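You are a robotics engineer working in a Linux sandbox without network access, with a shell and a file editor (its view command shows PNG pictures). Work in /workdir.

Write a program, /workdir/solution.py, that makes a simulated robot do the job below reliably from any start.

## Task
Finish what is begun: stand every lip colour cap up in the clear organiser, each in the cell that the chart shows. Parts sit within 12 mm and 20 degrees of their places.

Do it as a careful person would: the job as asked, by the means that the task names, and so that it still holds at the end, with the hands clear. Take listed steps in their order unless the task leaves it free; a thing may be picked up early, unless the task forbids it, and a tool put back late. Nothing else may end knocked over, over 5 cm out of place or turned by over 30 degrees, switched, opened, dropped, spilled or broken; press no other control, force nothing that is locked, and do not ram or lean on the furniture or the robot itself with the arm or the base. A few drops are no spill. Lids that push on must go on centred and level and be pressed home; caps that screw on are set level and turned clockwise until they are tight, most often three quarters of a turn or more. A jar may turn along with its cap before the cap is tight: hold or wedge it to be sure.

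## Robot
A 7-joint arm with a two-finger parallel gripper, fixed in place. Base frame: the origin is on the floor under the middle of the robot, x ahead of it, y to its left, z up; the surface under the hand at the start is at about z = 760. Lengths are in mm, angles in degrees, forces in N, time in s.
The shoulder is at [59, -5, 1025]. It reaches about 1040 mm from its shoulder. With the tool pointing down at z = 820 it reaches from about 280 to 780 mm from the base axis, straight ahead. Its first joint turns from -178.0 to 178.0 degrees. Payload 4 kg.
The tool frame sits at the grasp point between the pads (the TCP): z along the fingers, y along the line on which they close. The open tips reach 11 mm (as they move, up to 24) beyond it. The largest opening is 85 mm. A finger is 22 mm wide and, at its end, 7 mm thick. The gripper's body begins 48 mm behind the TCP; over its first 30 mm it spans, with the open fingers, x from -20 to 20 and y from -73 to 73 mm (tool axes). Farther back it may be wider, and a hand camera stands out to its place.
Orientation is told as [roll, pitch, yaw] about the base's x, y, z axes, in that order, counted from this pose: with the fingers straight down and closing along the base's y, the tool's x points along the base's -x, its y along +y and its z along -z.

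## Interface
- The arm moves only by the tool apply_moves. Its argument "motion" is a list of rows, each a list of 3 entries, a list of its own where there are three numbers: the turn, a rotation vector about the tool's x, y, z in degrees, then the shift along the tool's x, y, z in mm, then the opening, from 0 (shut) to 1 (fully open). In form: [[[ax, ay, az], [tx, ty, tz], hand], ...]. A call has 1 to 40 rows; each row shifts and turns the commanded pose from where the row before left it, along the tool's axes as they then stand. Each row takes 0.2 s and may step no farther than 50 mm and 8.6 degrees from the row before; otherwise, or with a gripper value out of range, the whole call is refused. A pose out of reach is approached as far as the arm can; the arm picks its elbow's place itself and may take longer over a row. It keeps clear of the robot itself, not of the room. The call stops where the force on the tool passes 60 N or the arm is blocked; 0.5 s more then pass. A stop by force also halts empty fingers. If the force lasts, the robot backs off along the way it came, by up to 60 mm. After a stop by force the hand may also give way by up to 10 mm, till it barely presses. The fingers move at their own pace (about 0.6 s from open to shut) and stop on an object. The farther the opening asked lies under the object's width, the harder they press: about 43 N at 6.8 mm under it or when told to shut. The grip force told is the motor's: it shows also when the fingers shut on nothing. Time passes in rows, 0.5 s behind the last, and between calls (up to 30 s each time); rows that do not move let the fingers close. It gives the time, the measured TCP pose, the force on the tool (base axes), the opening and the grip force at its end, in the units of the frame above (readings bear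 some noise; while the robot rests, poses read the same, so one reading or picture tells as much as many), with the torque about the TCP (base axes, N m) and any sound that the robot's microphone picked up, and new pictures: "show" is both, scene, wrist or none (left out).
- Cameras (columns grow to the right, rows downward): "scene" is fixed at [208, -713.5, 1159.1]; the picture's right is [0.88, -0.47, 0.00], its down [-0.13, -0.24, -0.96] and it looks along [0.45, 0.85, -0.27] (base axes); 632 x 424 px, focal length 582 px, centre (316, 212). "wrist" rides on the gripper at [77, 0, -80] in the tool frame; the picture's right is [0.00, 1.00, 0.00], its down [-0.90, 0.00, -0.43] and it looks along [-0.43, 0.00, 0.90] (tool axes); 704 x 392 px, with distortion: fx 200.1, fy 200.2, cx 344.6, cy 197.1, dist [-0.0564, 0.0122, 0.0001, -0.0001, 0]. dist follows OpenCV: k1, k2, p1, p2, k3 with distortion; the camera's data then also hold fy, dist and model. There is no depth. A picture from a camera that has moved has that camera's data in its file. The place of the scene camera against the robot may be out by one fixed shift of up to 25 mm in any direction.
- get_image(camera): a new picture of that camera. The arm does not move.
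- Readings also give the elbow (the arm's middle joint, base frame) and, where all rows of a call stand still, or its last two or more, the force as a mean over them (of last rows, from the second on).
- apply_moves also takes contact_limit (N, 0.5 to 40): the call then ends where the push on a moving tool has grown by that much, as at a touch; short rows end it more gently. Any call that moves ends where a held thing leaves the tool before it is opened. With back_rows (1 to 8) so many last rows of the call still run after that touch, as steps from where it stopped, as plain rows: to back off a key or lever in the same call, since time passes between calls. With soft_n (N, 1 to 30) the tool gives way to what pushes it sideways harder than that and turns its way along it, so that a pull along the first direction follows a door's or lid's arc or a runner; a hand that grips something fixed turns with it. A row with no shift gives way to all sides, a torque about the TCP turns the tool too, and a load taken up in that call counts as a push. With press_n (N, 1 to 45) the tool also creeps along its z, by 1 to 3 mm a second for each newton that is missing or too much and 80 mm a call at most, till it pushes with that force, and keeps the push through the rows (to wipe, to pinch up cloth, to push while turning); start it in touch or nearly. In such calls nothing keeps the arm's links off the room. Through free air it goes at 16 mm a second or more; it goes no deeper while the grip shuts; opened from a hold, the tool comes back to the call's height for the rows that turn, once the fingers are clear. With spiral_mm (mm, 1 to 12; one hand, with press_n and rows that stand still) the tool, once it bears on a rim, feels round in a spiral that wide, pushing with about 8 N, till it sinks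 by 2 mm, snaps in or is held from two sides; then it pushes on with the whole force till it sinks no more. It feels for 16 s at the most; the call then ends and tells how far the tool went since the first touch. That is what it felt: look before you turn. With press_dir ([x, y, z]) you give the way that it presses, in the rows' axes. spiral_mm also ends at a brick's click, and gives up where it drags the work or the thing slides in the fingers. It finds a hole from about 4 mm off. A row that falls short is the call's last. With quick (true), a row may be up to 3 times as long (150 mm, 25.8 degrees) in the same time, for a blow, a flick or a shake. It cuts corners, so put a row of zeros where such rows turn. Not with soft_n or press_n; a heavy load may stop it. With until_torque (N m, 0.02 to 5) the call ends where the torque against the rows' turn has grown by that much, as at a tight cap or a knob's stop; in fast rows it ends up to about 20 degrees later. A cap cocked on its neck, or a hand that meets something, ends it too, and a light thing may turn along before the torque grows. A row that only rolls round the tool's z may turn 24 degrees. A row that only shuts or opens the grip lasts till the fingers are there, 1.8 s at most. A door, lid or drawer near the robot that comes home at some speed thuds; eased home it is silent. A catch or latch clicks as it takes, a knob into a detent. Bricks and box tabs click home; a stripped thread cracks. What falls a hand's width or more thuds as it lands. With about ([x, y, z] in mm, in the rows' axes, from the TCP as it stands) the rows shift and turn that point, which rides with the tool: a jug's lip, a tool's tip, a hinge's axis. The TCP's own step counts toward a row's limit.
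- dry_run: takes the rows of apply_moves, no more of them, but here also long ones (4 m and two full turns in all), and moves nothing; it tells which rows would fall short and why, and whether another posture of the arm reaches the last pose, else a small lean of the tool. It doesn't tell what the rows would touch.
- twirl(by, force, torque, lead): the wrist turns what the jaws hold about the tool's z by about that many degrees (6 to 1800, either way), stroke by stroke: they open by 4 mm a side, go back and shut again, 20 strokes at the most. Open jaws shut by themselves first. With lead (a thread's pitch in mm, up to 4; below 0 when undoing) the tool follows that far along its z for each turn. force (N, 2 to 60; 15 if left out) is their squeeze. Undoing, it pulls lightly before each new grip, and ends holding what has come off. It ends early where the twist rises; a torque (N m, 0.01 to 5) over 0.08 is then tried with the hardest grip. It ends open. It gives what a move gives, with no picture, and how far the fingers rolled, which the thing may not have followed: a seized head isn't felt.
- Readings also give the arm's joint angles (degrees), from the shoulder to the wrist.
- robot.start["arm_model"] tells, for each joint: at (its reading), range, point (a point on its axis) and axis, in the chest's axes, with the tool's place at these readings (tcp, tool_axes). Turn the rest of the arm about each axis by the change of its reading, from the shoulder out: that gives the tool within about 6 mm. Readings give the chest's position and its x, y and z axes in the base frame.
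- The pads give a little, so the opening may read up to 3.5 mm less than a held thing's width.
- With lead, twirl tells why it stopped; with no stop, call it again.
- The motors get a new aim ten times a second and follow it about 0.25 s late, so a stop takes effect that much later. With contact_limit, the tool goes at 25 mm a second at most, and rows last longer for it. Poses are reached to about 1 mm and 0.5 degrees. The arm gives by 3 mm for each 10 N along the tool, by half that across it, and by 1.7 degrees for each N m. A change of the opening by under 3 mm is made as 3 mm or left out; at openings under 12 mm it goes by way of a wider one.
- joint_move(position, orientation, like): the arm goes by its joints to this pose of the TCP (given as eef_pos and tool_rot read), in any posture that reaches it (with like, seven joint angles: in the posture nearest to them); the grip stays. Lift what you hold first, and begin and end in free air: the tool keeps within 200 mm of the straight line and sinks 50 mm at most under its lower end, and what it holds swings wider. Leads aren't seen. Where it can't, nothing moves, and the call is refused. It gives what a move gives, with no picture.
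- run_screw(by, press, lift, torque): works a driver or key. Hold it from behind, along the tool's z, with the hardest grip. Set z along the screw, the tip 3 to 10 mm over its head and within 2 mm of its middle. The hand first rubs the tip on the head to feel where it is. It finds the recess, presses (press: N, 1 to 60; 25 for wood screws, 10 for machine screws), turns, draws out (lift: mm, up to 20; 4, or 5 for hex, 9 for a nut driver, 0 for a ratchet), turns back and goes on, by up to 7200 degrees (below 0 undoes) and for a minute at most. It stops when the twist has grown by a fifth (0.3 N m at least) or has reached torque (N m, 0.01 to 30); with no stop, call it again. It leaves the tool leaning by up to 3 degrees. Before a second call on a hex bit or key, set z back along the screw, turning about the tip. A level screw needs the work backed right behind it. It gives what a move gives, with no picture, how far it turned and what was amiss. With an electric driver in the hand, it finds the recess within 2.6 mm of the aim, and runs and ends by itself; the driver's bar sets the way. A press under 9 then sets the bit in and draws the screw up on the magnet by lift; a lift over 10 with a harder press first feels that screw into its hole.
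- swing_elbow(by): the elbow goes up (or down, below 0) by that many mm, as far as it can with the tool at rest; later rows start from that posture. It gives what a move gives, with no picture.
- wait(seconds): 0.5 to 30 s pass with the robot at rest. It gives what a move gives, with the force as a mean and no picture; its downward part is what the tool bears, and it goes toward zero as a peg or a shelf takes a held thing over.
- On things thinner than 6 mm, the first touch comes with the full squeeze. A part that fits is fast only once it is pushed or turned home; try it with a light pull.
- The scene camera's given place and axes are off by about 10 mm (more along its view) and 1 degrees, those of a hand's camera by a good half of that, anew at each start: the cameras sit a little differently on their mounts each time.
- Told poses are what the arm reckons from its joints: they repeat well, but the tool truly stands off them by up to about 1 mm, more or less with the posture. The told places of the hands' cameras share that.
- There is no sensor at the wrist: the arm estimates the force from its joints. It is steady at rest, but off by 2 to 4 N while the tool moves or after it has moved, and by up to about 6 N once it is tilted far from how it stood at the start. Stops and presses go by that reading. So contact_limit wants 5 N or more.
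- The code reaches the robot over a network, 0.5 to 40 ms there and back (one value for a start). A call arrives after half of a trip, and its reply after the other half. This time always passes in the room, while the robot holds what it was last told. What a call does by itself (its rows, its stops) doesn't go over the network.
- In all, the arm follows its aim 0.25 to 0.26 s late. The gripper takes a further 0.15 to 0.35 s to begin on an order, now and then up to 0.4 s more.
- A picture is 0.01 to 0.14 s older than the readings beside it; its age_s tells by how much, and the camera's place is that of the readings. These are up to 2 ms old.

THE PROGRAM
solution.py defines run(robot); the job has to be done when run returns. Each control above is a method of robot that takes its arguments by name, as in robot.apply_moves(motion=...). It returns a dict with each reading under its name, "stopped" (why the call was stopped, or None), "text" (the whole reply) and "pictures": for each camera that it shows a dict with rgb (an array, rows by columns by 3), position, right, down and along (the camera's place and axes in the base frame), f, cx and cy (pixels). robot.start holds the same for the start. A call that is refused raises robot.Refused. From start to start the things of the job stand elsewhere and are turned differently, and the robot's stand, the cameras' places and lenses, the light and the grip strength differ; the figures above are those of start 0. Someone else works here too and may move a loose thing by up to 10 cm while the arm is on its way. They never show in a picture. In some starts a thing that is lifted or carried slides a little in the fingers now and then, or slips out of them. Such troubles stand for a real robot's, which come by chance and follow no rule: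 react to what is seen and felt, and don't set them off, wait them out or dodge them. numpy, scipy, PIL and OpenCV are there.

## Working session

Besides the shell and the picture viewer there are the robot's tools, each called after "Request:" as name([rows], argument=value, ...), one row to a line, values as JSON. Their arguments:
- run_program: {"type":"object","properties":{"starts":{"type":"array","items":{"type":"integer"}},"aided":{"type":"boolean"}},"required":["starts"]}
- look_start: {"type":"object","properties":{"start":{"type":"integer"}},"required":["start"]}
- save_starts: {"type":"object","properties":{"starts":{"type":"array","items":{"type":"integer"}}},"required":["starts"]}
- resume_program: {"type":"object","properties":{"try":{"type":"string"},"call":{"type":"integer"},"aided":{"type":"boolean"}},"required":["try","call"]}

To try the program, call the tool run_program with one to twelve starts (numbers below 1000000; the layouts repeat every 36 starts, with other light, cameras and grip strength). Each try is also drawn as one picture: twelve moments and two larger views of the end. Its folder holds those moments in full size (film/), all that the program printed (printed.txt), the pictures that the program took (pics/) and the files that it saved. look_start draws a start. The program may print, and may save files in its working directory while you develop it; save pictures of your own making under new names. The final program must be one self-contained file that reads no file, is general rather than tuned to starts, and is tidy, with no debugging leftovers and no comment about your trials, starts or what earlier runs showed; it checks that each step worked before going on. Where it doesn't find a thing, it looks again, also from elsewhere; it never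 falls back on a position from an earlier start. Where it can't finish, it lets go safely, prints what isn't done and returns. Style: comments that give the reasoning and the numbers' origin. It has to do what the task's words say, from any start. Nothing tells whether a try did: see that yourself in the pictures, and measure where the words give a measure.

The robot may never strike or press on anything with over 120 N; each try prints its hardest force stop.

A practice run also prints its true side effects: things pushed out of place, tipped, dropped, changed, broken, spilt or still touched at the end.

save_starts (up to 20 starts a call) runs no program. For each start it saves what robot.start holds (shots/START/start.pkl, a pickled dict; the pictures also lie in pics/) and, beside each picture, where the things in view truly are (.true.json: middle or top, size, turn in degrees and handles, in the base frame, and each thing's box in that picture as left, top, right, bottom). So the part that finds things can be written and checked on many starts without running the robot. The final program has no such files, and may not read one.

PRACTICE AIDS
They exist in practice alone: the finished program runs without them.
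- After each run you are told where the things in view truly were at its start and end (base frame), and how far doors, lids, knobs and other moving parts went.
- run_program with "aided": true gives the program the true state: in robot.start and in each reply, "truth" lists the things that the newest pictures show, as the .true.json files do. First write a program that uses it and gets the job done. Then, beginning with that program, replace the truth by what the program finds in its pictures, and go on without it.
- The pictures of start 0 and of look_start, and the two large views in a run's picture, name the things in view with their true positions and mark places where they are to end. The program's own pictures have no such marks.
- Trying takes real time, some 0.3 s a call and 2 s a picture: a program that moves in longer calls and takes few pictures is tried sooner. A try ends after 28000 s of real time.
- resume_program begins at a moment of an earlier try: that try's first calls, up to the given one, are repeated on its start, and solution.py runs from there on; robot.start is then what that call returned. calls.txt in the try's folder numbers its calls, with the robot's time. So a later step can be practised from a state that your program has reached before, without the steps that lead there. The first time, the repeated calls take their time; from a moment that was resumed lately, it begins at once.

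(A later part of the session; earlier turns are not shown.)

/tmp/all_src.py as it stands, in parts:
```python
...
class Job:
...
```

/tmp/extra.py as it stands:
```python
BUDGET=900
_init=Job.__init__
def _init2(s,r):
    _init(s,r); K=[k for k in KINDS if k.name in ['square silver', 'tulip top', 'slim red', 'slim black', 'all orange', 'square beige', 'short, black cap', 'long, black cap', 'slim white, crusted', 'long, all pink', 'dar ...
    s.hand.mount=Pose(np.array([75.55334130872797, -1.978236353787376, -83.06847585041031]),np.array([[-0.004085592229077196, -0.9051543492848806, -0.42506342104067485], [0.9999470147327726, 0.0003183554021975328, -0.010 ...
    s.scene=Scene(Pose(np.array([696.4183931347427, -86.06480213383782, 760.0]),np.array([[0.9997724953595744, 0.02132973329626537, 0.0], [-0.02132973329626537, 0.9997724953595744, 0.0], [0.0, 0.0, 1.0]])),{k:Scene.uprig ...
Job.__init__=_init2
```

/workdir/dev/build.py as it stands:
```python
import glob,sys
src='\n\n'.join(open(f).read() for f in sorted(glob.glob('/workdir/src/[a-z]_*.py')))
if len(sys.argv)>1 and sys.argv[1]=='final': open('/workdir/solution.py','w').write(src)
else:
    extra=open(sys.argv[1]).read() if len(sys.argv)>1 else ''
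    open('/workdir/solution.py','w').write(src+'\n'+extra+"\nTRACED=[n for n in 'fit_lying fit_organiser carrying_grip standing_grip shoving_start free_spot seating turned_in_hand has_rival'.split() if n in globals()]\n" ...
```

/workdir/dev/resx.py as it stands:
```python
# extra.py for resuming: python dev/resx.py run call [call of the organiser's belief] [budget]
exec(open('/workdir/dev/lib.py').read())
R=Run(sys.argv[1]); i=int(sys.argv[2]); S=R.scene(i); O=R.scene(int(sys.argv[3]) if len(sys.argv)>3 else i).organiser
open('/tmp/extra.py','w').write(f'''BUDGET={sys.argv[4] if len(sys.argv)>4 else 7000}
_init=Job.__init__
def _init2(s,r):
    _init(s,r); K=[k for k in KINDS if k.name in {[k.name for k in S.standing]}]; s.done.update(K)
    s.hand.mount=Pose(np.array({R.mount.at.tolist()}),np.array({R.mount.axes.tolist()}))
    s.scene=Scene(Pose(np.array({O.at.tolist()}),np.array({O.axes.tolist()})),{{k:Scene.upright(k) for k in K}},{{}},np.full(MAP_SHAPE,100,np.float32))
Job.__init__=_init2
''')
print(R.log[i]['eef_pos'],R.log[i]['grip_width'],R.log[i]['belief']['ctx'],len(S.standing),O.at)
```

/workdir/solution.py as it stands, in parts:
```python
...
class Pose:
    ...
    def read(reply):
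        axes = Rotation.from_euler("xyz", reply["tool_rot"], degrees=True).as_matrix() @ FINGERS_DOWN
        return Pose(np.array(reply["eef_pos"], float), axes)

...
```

```bash
cd /workdir; grep -E "PRINT|^>" runs/030_start2044/trace.txt | cut -c1-160 | head -70; cat /tmp/orgmove.py
```

```text
> Job.survey 
>> Job.inspect 
> Job.advance red stripes
>> Job.aim <lilac cap, no lemon [ 614.  -206.5  769. ] h112.4 z0.00> G(P[ 626.1 -235.8  785. ][  0.    0.  112.4] w26.0 room3.0 cost0.4)
>>> Job.refit <lilac cap, no lemon [ 614.  -206.5  769. ] h112.4 z0.00>
>> Job.take <lilac cap, no lemon [ 615.2 -207.7  769. ] h112.8 z0.00> G(P[ 625.4 -232.1  785. ][  0.    0.  112.8] w26.0 room3.0 cost-0.4)
> Job.lay_down 
> Job.advance red stripes
>> Job.aim <all purple [ 583.6 -160.2  768.5] h77.6 z0.00> G(P[ 581.5 -167.1  785. ][ 0.   0.  77.6] w24.0 room3.0 cost0.0)
>>> Job.refit <all purple [ 583.6 -160.2  768.5] h77.6 z0.00>
>> Job.take <all purple [ 583.4 -160.9  768.5] h76.4 z0.00> G(P[ 581.2 -167.8  785. ][ 0.   0.  76.4] w24.0 room3.0 cost-0.7)
> Job.lay_down 
> Job.advance red stripes
>> Job.aim <red stripes [ 622.5 -177.6  769. ] h112.8 z0.00> G(P[ 633.4 -210.2  785. ][  0.    0.  112.8] w21.0 room-1.5 cost4.9)
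>>> Job.refit <red stripes [ 622.5 -177.6  769. ] h112.8 z0.00>
>> Job.take <red stripes [ 621.6 -175.6  769. ] h113.6 z0.00> G(P[ 629.4 -203.4  785. ][  0.    0.  113.6] w18.0 room-4.2 cost6.8)
PRINT Looking again: red stripes was hemmed in.
> Job.survey 
> Job.advance red stripes
>> Job.aim <red stripes [ 599.7 -184.8  769. ] h114.0 z0.00> G(P[ 583.4 -148.2  781.5][ -0.  62. 114.] w26.0 room2.7 cost0.5)
>>> Job.refit <red stripes [ 599.7 -184.8  769. ] h114.0 z0.00>
>> Job.take <red stripes [ 599.7 -184.8  769. ] h113.2 z0.00> G(P[ 583.9 -148.   781.5][ -0.   62.  113.2] w26.0 room2.1 cost1.1)
>> Job.insert 
> Job.advance cream, crusted
>> Job.aim <cream, crusted [675.3 225.7 768. ] h174.6 z0.00> G(P[633.9 229.6 781.5][  0.   62.  174.6] w24.0 room3.0 cost0.1)
>>> Job.refit <cream, crusted [675.3 225.7 768. ] h174.6 z0.00>
>> Job.take <cream, crusted [676.8 224.7 768. ] h174.6 z0.00> G(P[635.4 228.6 781.5][  0.   62.  174.6] w24.0 room3.0 cost0.1)
>> Job.insert 
> Job.advance coral and pink
>> Job.aim <coral and pink [621.8 -43.1 768. ] h-70.8 z0.00> G(P[613.4 -18.9 785.1][  0.    0.  -70.8] w24.0 room3.0 cost0.2)
>>> Job.refit <coral and pink [621.8 -43.1 768. ] h-70.8 z0.00>
>> Job.take <coral and pink [622.5 -42.4 768. ] h-69.6 z0.00> G(P[613.6 -18.4 785.1][  0.    0.  -69.6] w24.0 room3.0 cost-0.5)
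> Job.lay_down 
> Job.advance coral and pink
>> Job.aim <coral and pink [590.2 379.8 768. ] h-146.9 z0.00> G(P[552.7 355.3 781.5][   0.    62.  -146.9] w24.0 room3.0 cost0.0)
>>> Job.refit <coral and pink [590.2 379.8 768. ] h-146.9 z0.00>
>> Job.take <coral and pink [588.7 378.8 768. ] h-147.3 z0.00> G(P[551.  354.6 781.5][   0.    62.  -147.3] w24.0 room3.0 cost0.0)
>> Job.insert 
> Job.advance flowers on the cap
>> Job.aim <flowers on the cap [566.8 -13.  766.8] h109.6 z0.00> G(P[548.3  38.9 781.5][  0.   62.  109.6] w21.5 room3.0 cost0.1)
>>> Job.refit <flowers on the cap [566.8 -13.  766.8] h109.6 z0.00>
>> Job.take <flowers on the cap [567.7 -12.7 766.8] h109.6 z0.00> G(P[549.2  39.2 781.5][  0.   62.  109.6] w21.5 room3.0 cost0.1)
>> Job.insert 
> Job.advance all purple
>> Job.aim <all purple [616.9 320.5 768.5] h-153.0 z0.00> G(P[567.8 295.5 781.5][   0.   62. -153.] w25.0 room3.0 cost0.0)
>>> Job.refit <all purple [616.9 320.5 768.5] h-153.0 z0.00>
>> Job.take <all purple [616.6 319.3 768.5] h-153.0 z0.00> G(P[567.5 294.4 781.5][   0.   62. -153.] w25.0 room3.0 cost0.0)
>> Job.insert 
> Job.advance red, silver cap
>> Job.aim <red, silver cap [ 630.8 -149.5  767.5] h118.0 z0.00> G(P[ 653.6 -192.5  786.8][ -0. -12. 118.] w23.0 room3.0 cost0.6)
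>>> Job.refit <red, silver cap [ 630.8 -149.5  767.5] h118.0 z0.00>
>> Job.take <red, silver cap [ 631.4 -150.8  767.5] h118.0 z0.00> G(P[ 654.3 -193.8  786.8][ -0. -12. 118.] w23.0 room3.0 cost-0.1)
> Job.lay_down 
> Job.advance red, silver cap
>> Job.aim <red, silver cap [575.2 305.  767.5] h-152.2 z0.00> G(P[525.6 278.9 781.5][   0.    62.  -152.2] w23.0 room3.0 cost0.0)
>>> Job.refit <red, silver cap [575.2 305.  767.5] h-152.2 z0.00>
>> Job.take <red, silver cap [571.7 305.2 767.5] h-155.6 z0.00> G(P[520.6 282.  781.5][   0.    62.  -155.6] w23.0 room3.0 cost0.0)
>> Job.insert 
> Job.advance pale pink, lemon
>> Job.aim <pale pink, lemon [601.  -88.3 769. ] h165.2 z0.00> G(P[601.  -88.3 785. ][  0.    0.  -14.8] w26.0 room3.0 cost0.2)
>>> Job.refit <pale pink, lemon [601.  -88.3 769. ] h165.2 z0.00>
>> Job.take <pale pink, lemon [600.1 -88.4 769. ] h166.0 z0.00> G(P[600.1 -88.4 785. ][  0.   0. -14.] w26.0 room3.0 cost-0.5)
> Job.lay_down 
> Job.advance pale pink, lemon
>> Job.aim <pale pink, lemon [650.7 259.8 769. ] h-158.3 z0.00> G(P[618.7 247.1 781.5][  -0.    62.  -158.3] w26.0 room3.0 cost0.0)
>>> Job.refit <pale pink, lemon [650.7 259.8 769. ] h-158.3 z0.00>
>> Job.take <pale pink, lemon [650.  259.5 769. ] h-159.1 z0.00> G(P[617.7 247.2 781.5][   0.    62.  -159.1] w26.0 room3.0 cost0.0)
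>> Job.insert 
> Job.advance black lipstick
>> Job.aim <black lipstick [ 514.  -105.1  770. ] h-55.8 z0.00> G(P[ 514.  -105.1  784.9][  0.    0.  -55.8] w28.0 room3.0 cost0.0)
exec(open('/workdir/dev/lib.py').read())
for d in sorted(glob.glob('/workdir/runs/'+sys.argv[1]+'*')):
    if not os.path.exists(d+'/log.pkl'): continue
    R=Run(d); p=None
    for i in range(len(R.log)):
        t=R.truth(i).get('clear lipstick organiser')
        if t:
            c=np.r_[t['centre'][:2],t['yaw']]
            if p is not None and abs(c-p[1]).max()>0.9: print(d[-9:],p[0],i,c-p[1],R.log[i]['belief']['ctx'])
            p=(i,c)
```

```bash
cd /workdir; OMP_NUM_THREADS=1 python dev/resx.py 029_start2044 327 327 700; cat >> /tmp/extra.py <<'E'
_i3=Job.__init__
def _init4(s,r):
    _i3(s,r); s.located=True
Job.__init__=_init4
E
python dev/build.py /tmp/extra.py
```

```text
[622.4, -188.9, 830.2] 58.5 ['Job.advance', 'Job.take'] 12 [700.16 -83.91 760.  ]
```

Request:
resume_program(try="029_start2044", call=327, aided=true)

```text
start 2044: the program ran to its end; ended at 1292 s after 194 calls; force stops 0; side effects: none; picture: runs/031_start2044/film.png
truly, at the start (base frame, mm): clear lipstick organiser middle [697.0, -86.0, 791.0], turned -91.0 degrees; black lipstick middle [503.0, -89.0, 770.0], turned -145.0 degrees; pale pink lemon-print lip gloss middle [611.0, -91.0, 769.0], turned 76.0 degrees; lilac-cap lip gloss middle [619.0, -217.0, 769.0], turned 22.0 degrees; peach lemon-print lip gloss middle [698.0, -241.0, 769.0], turned -97.0 degrees; square pink lipstick middle [723.0, -286.0, 771.0], turned -78.0 degrees; gold-cap lip gloss middle [597.0, -308.0, 768.0], turned -81.0 degrees; crusted cream lip oil middle [683.0, 131.0, 768.0], turned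 81.0 degrees; silver-cap lip gloss middle [638.0, -168.0, 768.0], turned 24.0 degrees; purple lip cream middle [581.0, -173.0, 768.0], turned -13.0 degrees; coral and pink lip tint middle [620.0, -35.0, 768.0], turned -161.0 degrees; flower-cap lip gloss middle [572.0, -26.0, 767.0], turned 19.0 degrees; red-striped lip tint middle [631.0, -196.0, 769.0], turned 24.0 degrees; crusted white lip tint middle [687.0, 112.0, 766.0], turned 82.0 degrees; clear pink lip gloss middle [709.0, -194.0, 768.0], turned -96.0 degrees; short pink black-cap lip gloss middle [672.0, 74.0, 768.0], turned 83.0 degrees
truly, at the end (base frame, mm): clear lipstick organiser middle [710.0, -80.0, 791.0], turned -86.0 degrees; black lipstick middle [503.0, -89.0, 770.0], turned -145.0 degrees; pale pink lemon-print lip gloss middle [613.0, -86.0, 769.0], turned 80.0 degrees; lilac-cap lip gloss middle [599.0, -253.0, 769.0], turned 64.0 degrees; peach lemon-print lip gloss middle [698.0, -241.0, 769.0], turned -97.0 degrees; square pink lipstick middle [723.0, -286.0, 771.0], turned -78.0 degrees; gold-cap lip gloss middle [597.0, -308.0, 768.0], turned -81.0 degrees; crusted cream lip oil middle [691.0, -19.0, 796.0], turned -175.0 degrees; silver-cap lip gloss middle [657.0, -162.0, 768.0], turned 26.0 degrees; coral and pink lip tint middle [697.0, -93.0, 807.0], turned -148.0 degrees; flower-cap lip gloss middle [572.0, -26.0, 767.0], turned 19.0 degrees; red-striped lip tint middle [701.0, -143.0, 789.0], turned -80.0 degrees; crusted white lip tint middle [717.0, -17.0, 813.0], turned 126.0 degrees; clear pink lip gloss middle [718.0, -41.0, 823.0], turned -86.0 degrees; short pink black-cap lip gloss middle [721.0, -66.0, 806.0], turned -44.0 degrees; long red black-cap lip gloss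 middle [723.0, -91.0, 813.0], turned -37.0 degrees
Looking again: mauve, pink cap stands wrongly, out of the fingers' reach.
Looking again: mauve, pink cap stands wrongly, out of the fingers' reach.
Looking again: mauve, pink cap stands wrongly, out of the fingers' reach.
Looking again: mauve, pink cap stands wrongly, out of the fingers' reach.
DEV BUDGET OVER
```

```bash
cd /workdir; grep -E "PRINT|^>|find_upright" runs/031_start2044/trace.txt | cut -c1-190 | head -90; ls runs/031_start2044/ runs/031_start2044/film
```

```text
> Job.survey 
>> Job.inspect 
    Scene.find_upright -> (<dark red, grey cap [ 724.6 -115.7  837.5] h116.6 z1.00>, 0.65, 1.21, 3.10) 0.1s
    Scene.find_upright -> (<short, black cap [721.6 -66.7 822.9] h180.0 z1.00>, 0.57, 1.28, 3.14) 0.1s
    Scene.find_upright -> (<all orange [ 749.9 -139.5  847.5] h0.0 z1.00>, 0.74, 1.98, 0.29) 0.1s
    Scene.find_upright -> (<tulip top [745.7 -64.  843.5] h0.0 z1.00>, 0.70, 1.02, 1.10) 0.0s
    Scene.find_upright -> (<slim black [ 763.  -100.2  842.7] h51.8 z0.91>, 0.20, 2.21, 0.37) 0.1s
    Scene.find_upright -> (<square silver [741.9 -19.2 842.6] h-104.0 z0.99>, 0.81, 1.01, 0.37) 0.1s
    Scene.find_upright -> (<slim white, crusted [715.7 -16.1 831.2] h180.0 z1.00>, 0.90, 1.14, 3.12) 0.1s
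    Scene.find_upright -> (<mauve, pink cap [ 737.1 -128.1  838. ] h52.9 z0.93>, 0.69, 1.53, 1.79) 0.1s
    Scene.find_upright -> (<long, black cap [723.6 -90.1 830.5] h180.0 z1.00>, 0.61, 1.41, 3.12) 0.1s
    Scene.find_upright -> (<square beige [742.3 -39.1 843. ] h90.0 z1.00>, 0.84, 1.40, 0.44) 0.1s
    Scene.find_upright -> (<slim red [748.4 -89.7 847. ] h0.0 z1.00>, 0.36, 2.52, 0.86) 0.1s
    Scene.find_upright -> (<long, all pink [718.2 -40.2 834. ] h180.0 z1.00>, 0.78, 1.13, 3.11) 0.1s
> Job.search mauve, pink cap
>> Job.inspect 
    Scene.find_upright -> (<dark red, grey cap [ 723.1 -115.1  837.5] h135.0 z1.00>, 0.62, 1.23, 3.10) 0.1s
    Scene.find_upright -> (<short, black cap [721.6 -66.5 822.9] h-166.0 z1.00>, 0.59, 1.28, 3.14) 0.0s
    Scene.find_upright -> (<all orange [ 750.7 -139.6  847.5] h0.0 z1.00>, 0.75, 1.94, 0.34) 0.1s
    Scene.find_upright -> (<tulip top [745.7 -64.1 843.5] h0.0 z1.00>, 0.71, 1.04, 1.11) 0.0s
    Scene.find_upright -> (<slim black [764.5 -99.6 842.5] h50.0 z0.90>, 0.27, 2.09, 0.42) 0.1s
    Scene.find_upright -> (<square silver [737.9 -12.8 843. ] h90.0 z1.00>, 0.78, 1.02, 0.57) 0.1s
    Scene.find_upright -> (<slim white, crusted [714.9 -16.1 831.2] h180.0 z1.00>, 0.90, 1.14, 3.12) 0.1s
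    Scene.find_upright -> (<long, black cap [723.6 -90.2 830.5] h180.0 z1.00>, 0.61, 1.39, 3.12) 0.0s
    Scene.find_upright -> (<square beige [743.1 -39.2 843. ] h90.0 z1.00>, 0.85, 1.40, 0.47) 0.0s
    Scene.find_upright -> (<slim red [747.6 -89.8 847. ] h0.0 z1.00>, 0.35, 2.47, 0.85) 0.0s
    Scene.find_upright -> (<long, all pink [718.9 -39.6 834. ] h180.0 z1.00>, 0.82, 1.05, 3.11) 0.0s
   Scene.find_upright -> (<mauve, pink cap [ 737.2 -128.2  838. ] h52.9 z0.93>, 0.68, 1.53, 1.80) 0.1s
>> Job.take_out <mauve, pink cap [ 24.  -50.8  78. ] h48.6 z0.93> 27.60
PRINT Looking again: mauve, pink cap stands wrongly, out of the fingers' reach.
> Job.survey 
> Job.search mauve, pink cap
>> Job.inspect 
    Scene.find_upright -> (<dark red, grey cap [ 723.1 -115.1  837.5] h90.0 z1.00>, 0.61, 1.26, 3.10) 0.1s
    Scene.find_upright -> (<short, black cap [721.6 -65.8 822.9] h-166.0 z1.00>, 0.57, 1.29, 3.14) 0.1s
    Scene.find_upright -> (<all orange [ 752.1 -139.6  847.5] h180.0 z1.00>, 0.70, 1.42, 1.70) 0.1s
    Scene.find_upright -> (<tulip top [744.2 -64.1 843.5] h0.0 z1.00>, 0.70, 1.05, 1.06) 0.1s
    Scene.find_upright -> (<slim black [ 766.6 -100.9  841.1] h37.7 z0.87>, 0.37, 1.83, 0.41) 0.1s
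    Scene.find_upright -> (<square silver [740.4 -11.3 842.9] h135.0 z1.00>, 0.81, 0.88, 0.59) 0.1s
    Scene.find_upright -> (<slim white, crusted [715.5 -16.2 831.2] h180.0 z1.00>, 0.89, 1.14, 3.12) 0.1s
    Scene.find_upright -> (<long, black cap [723.6 -90.2 830.5] h180.0 z1.00>, 0.61, 1.39, 3.12) 0.1s
    Scene.find_upright -> (<square beige [743.  -39.2 843. ] h0.0 z1.00>, 0.84, 1.43, 0.47) 0.1s
    Scene.find_upright -> (<slim red [747.6 -89.8 847. ] h0.0 z1.00>, 0.39, 2.47, 0.85) 0.1s
    Scene.find_upright -> (<long, all pink [718.9 -40.3 834. ] h180.0 z1.00>, 0.80, 1.06, 3.11) 0.1s
   Scene.find_upright -> (<mauve, pink cap [ 737.1 -128.2  838. ] h52.9 z0.93>, 0.66, 1.52, 1.79) 0.1s
>> Job.take_out <mauve, pink cap [ 24.  -50.8  78. ] h48.6 z0.93> 27.60
PRINT Looking again: mauve, pink cap stands wrongly, out of the fingers' reach.
> Job.survey 
> Job.search mauve, pink cap
>> Job.inspect 
    Scene.find_upright -> (<dark red, grey cap [ 724.  -115.3  837.5] h135.0 z1.00>, 0.64, 1.23, 3.10) 0.1s
    Scene.find_upright -> (<short, black cap [721.8 -66.  822.9] h-166.0 z1.00>, 0.57, 1.31, 3.14) 0.1s
    Scene.find_upright -> (<all orange [ 753.  -139.9  847.5] h180.0 z1.00>, 0.71, 1.43, 1.70) 0.1s
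    Scene.find_upright -> (<tulip top [746.7 -65.1 843.5] h0.0 z1.00>, 0.72, 1.02, 1.12) 0.1s
    Scene.find_upright -> (<slim black [764.7 -99.1 842.8] h48.4 z0.91>, 0.29, 2.01, 0.44) 0.1s
    Scene.find_upright -> (<square silver [739.9 -20.4 842.7] h-81.9 z0.99>, 0.80, 1.01, 0.36) 0.1s
    Scene.find_upright -> (<slim white, crusted [715.1 -16.4 831.2] h180.0 z1.00>, 0.90, 1.11, 3.12) 0.1s
    Scene.find_upright -> (<long, black cap [723.8 -90.4 830.5] h180.0 z1.00>, 0.61, 1.40, 3.12) 0.1s
    Scene.find_upright -> (<square beige [743.3 -39.4 843. ] h90.0 z1.00>, 0.85, 1.39, 0.48) 0.0s
    Scene.find_upright -> (<slim red [747.8 -90.  847. ] h0.0 z1.00>, 0.31, 2.42, 0.86) 0.0s
    Scene.find_upright -> (<long, all pink [719.1 -39.8 834. ] h180.0 z1.00>, 0.81, 1.11, 3.11) 0.0s
   Scene.find_upright -> (<mauve, pink cap [ 738.  -128.5  837.6] h52.5 z0.93>, 0.70, 1.50, 1.80) 0.1s
>> Job.take_out <mauve, pink cap [ 24.8 -50.8  77.6] h48.1 z0.93> 27.60
PRINT Looking again: mauve, pink cap stands wrongly, out of the fingers' reach.
> Job.survey 
> Job.search mauve, pink cap
>> Job.inspect 
    Scene.find_upright -> (<dark red, grey cap [ 723.8 -115.8  837.5] h116.6 z1.00>, 0.63, 1.25, 3.10) 0.1s
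    Scene.find_upright -> (<short, black cap [721.6 -65.8 822.9] h-166.0 z1.00>, 0.58, 1.33, 3.14) 0.0s
    Scene.find_upright -> (<all orange [ 752.7 -139.7  847.5] h180.0 z1.00>, 0.73, 1.42, 1.69) 0.1s
    Scene.find_upright -> (<tulip top [745.7 -64.2 843.5] h0.0 z1.00>, 0.70, 1.02, 1.09) 0.0s
    Scene.find_upright -> (<slim black [ 767.2 -101.1  840.6] h38.0 z0.86>, 0.42, 1.94, 0.42) 0.1s
    Scene.find_upright -> (<square silver [740.6  -9.9 842.7] h123.6 z0.99>, 0.81, 0.91, 0.58) 0.0s
    Scene.find_upright -> (<slim white, crusted [714.9 -16.2 831.2] h180.0 z1.00>, 0.90, 1.11, 3.12) 0.0s
    Scene.find_upright -> (<long, black cap [723.6 -90.2 830.5] h180.0 z1.00>, 0.62, 1.38, 3.12) 0.1s
    Scene.find_upright -> (<square beige [743.8 -39.2 843. ] h0.0 z1.00>, 0.85, 1.41, 0.49) 0.0s
    Scene.find_upright -> (<slim red [748.4 -89.8 847. ] h0.0 z1.00>, 0.31, 2.46, 0.86) 0.0s
    Scene.find_upright -> (<long, all pink [719.  -39.6 834. ] h180.0 z1.00>, 0.81, 1.10, 3.11) 0.0s
   Scene.find_upright -> (<mauve, pink cap [ 737.1 -128.3  838. ] h52.9 z0.93>, 0.70, 1.51, 1.80) 0.1s
>> Job.take_out <mauve, pink cap [ 24.  -50.8  78. ] h48.6 z0.93> 27.60
PRINT Looking again: mauve, pink cap stands wrongly, out of the fingers' reach.
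> Job.survey 
> Job.advance red stripes
>> Job.aim <red stripes [ 617.4 -178.6  769. ] h111.8 z0.00> G(P[ 617.4 -178.6  785. ][  0.    0.  111.8] w26.0 room3.0 cost0.0)
>>> Job.refit <red stripes [ 617.4 -178.6  769. ] h111.8 z0.00>
>> Job.take <red stripes [ 618.  -178.4  769. ] h111.8 z0.00> G(P[ 618.  -178.4  785. ][  0.    0.  111.8] w26.0 room3.0 cost-0.7)
> Job.lay_down 
> Job.advance red stripes
>> Job.aim <red stripes [620.2 275.3 769. ] h-156.3 z0.00> G(P[576.3 256.  781.5][   0.    62.  -156.3] w26.0 room3.0 cost0.0)
>>> Job.refit <red stripes [620.2 275.3 769. ] h-156.3 z0.00>
runs/031_start2044/:
calls.txt
film
film.png
log.pkl
pics
printed.txt
solution.py
trace.txt

runs/031_start2044/film:
00_548s.png
01_610s.png
02_644s.png
03_723s.png
04_762s.png
05_847s.png
06_893s.png
07_991s.png
08_1045s.png
09_1161s.png
10_1223s.png
11_1292s.png
```

```bash
cd /workdir; python dev/build.py final; awk 'length>120' solution.py | wc -l; wc -l solution.py; python -m pyflakes solution.py 2>&1 | head; python -c "import ast;ast.parse(open('solution.py').read())"; grep -n -E "open\(|pickle|truth|trace" solution.py | head; cp solution.py /tmp/final_032.py; rm -rf /tmp/src_032; cp -r src /tmp/src_032; df -h /workdir | tail -1; free -m | head -2
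```

```text
0
1897 solution.py
python3.13: No module named pyflakes
/dev/vda        252G   11G   72G  13% /
               total        used        free      shared  buff/cache   available
Mem:            3984         374        3608          13         252        3610
```

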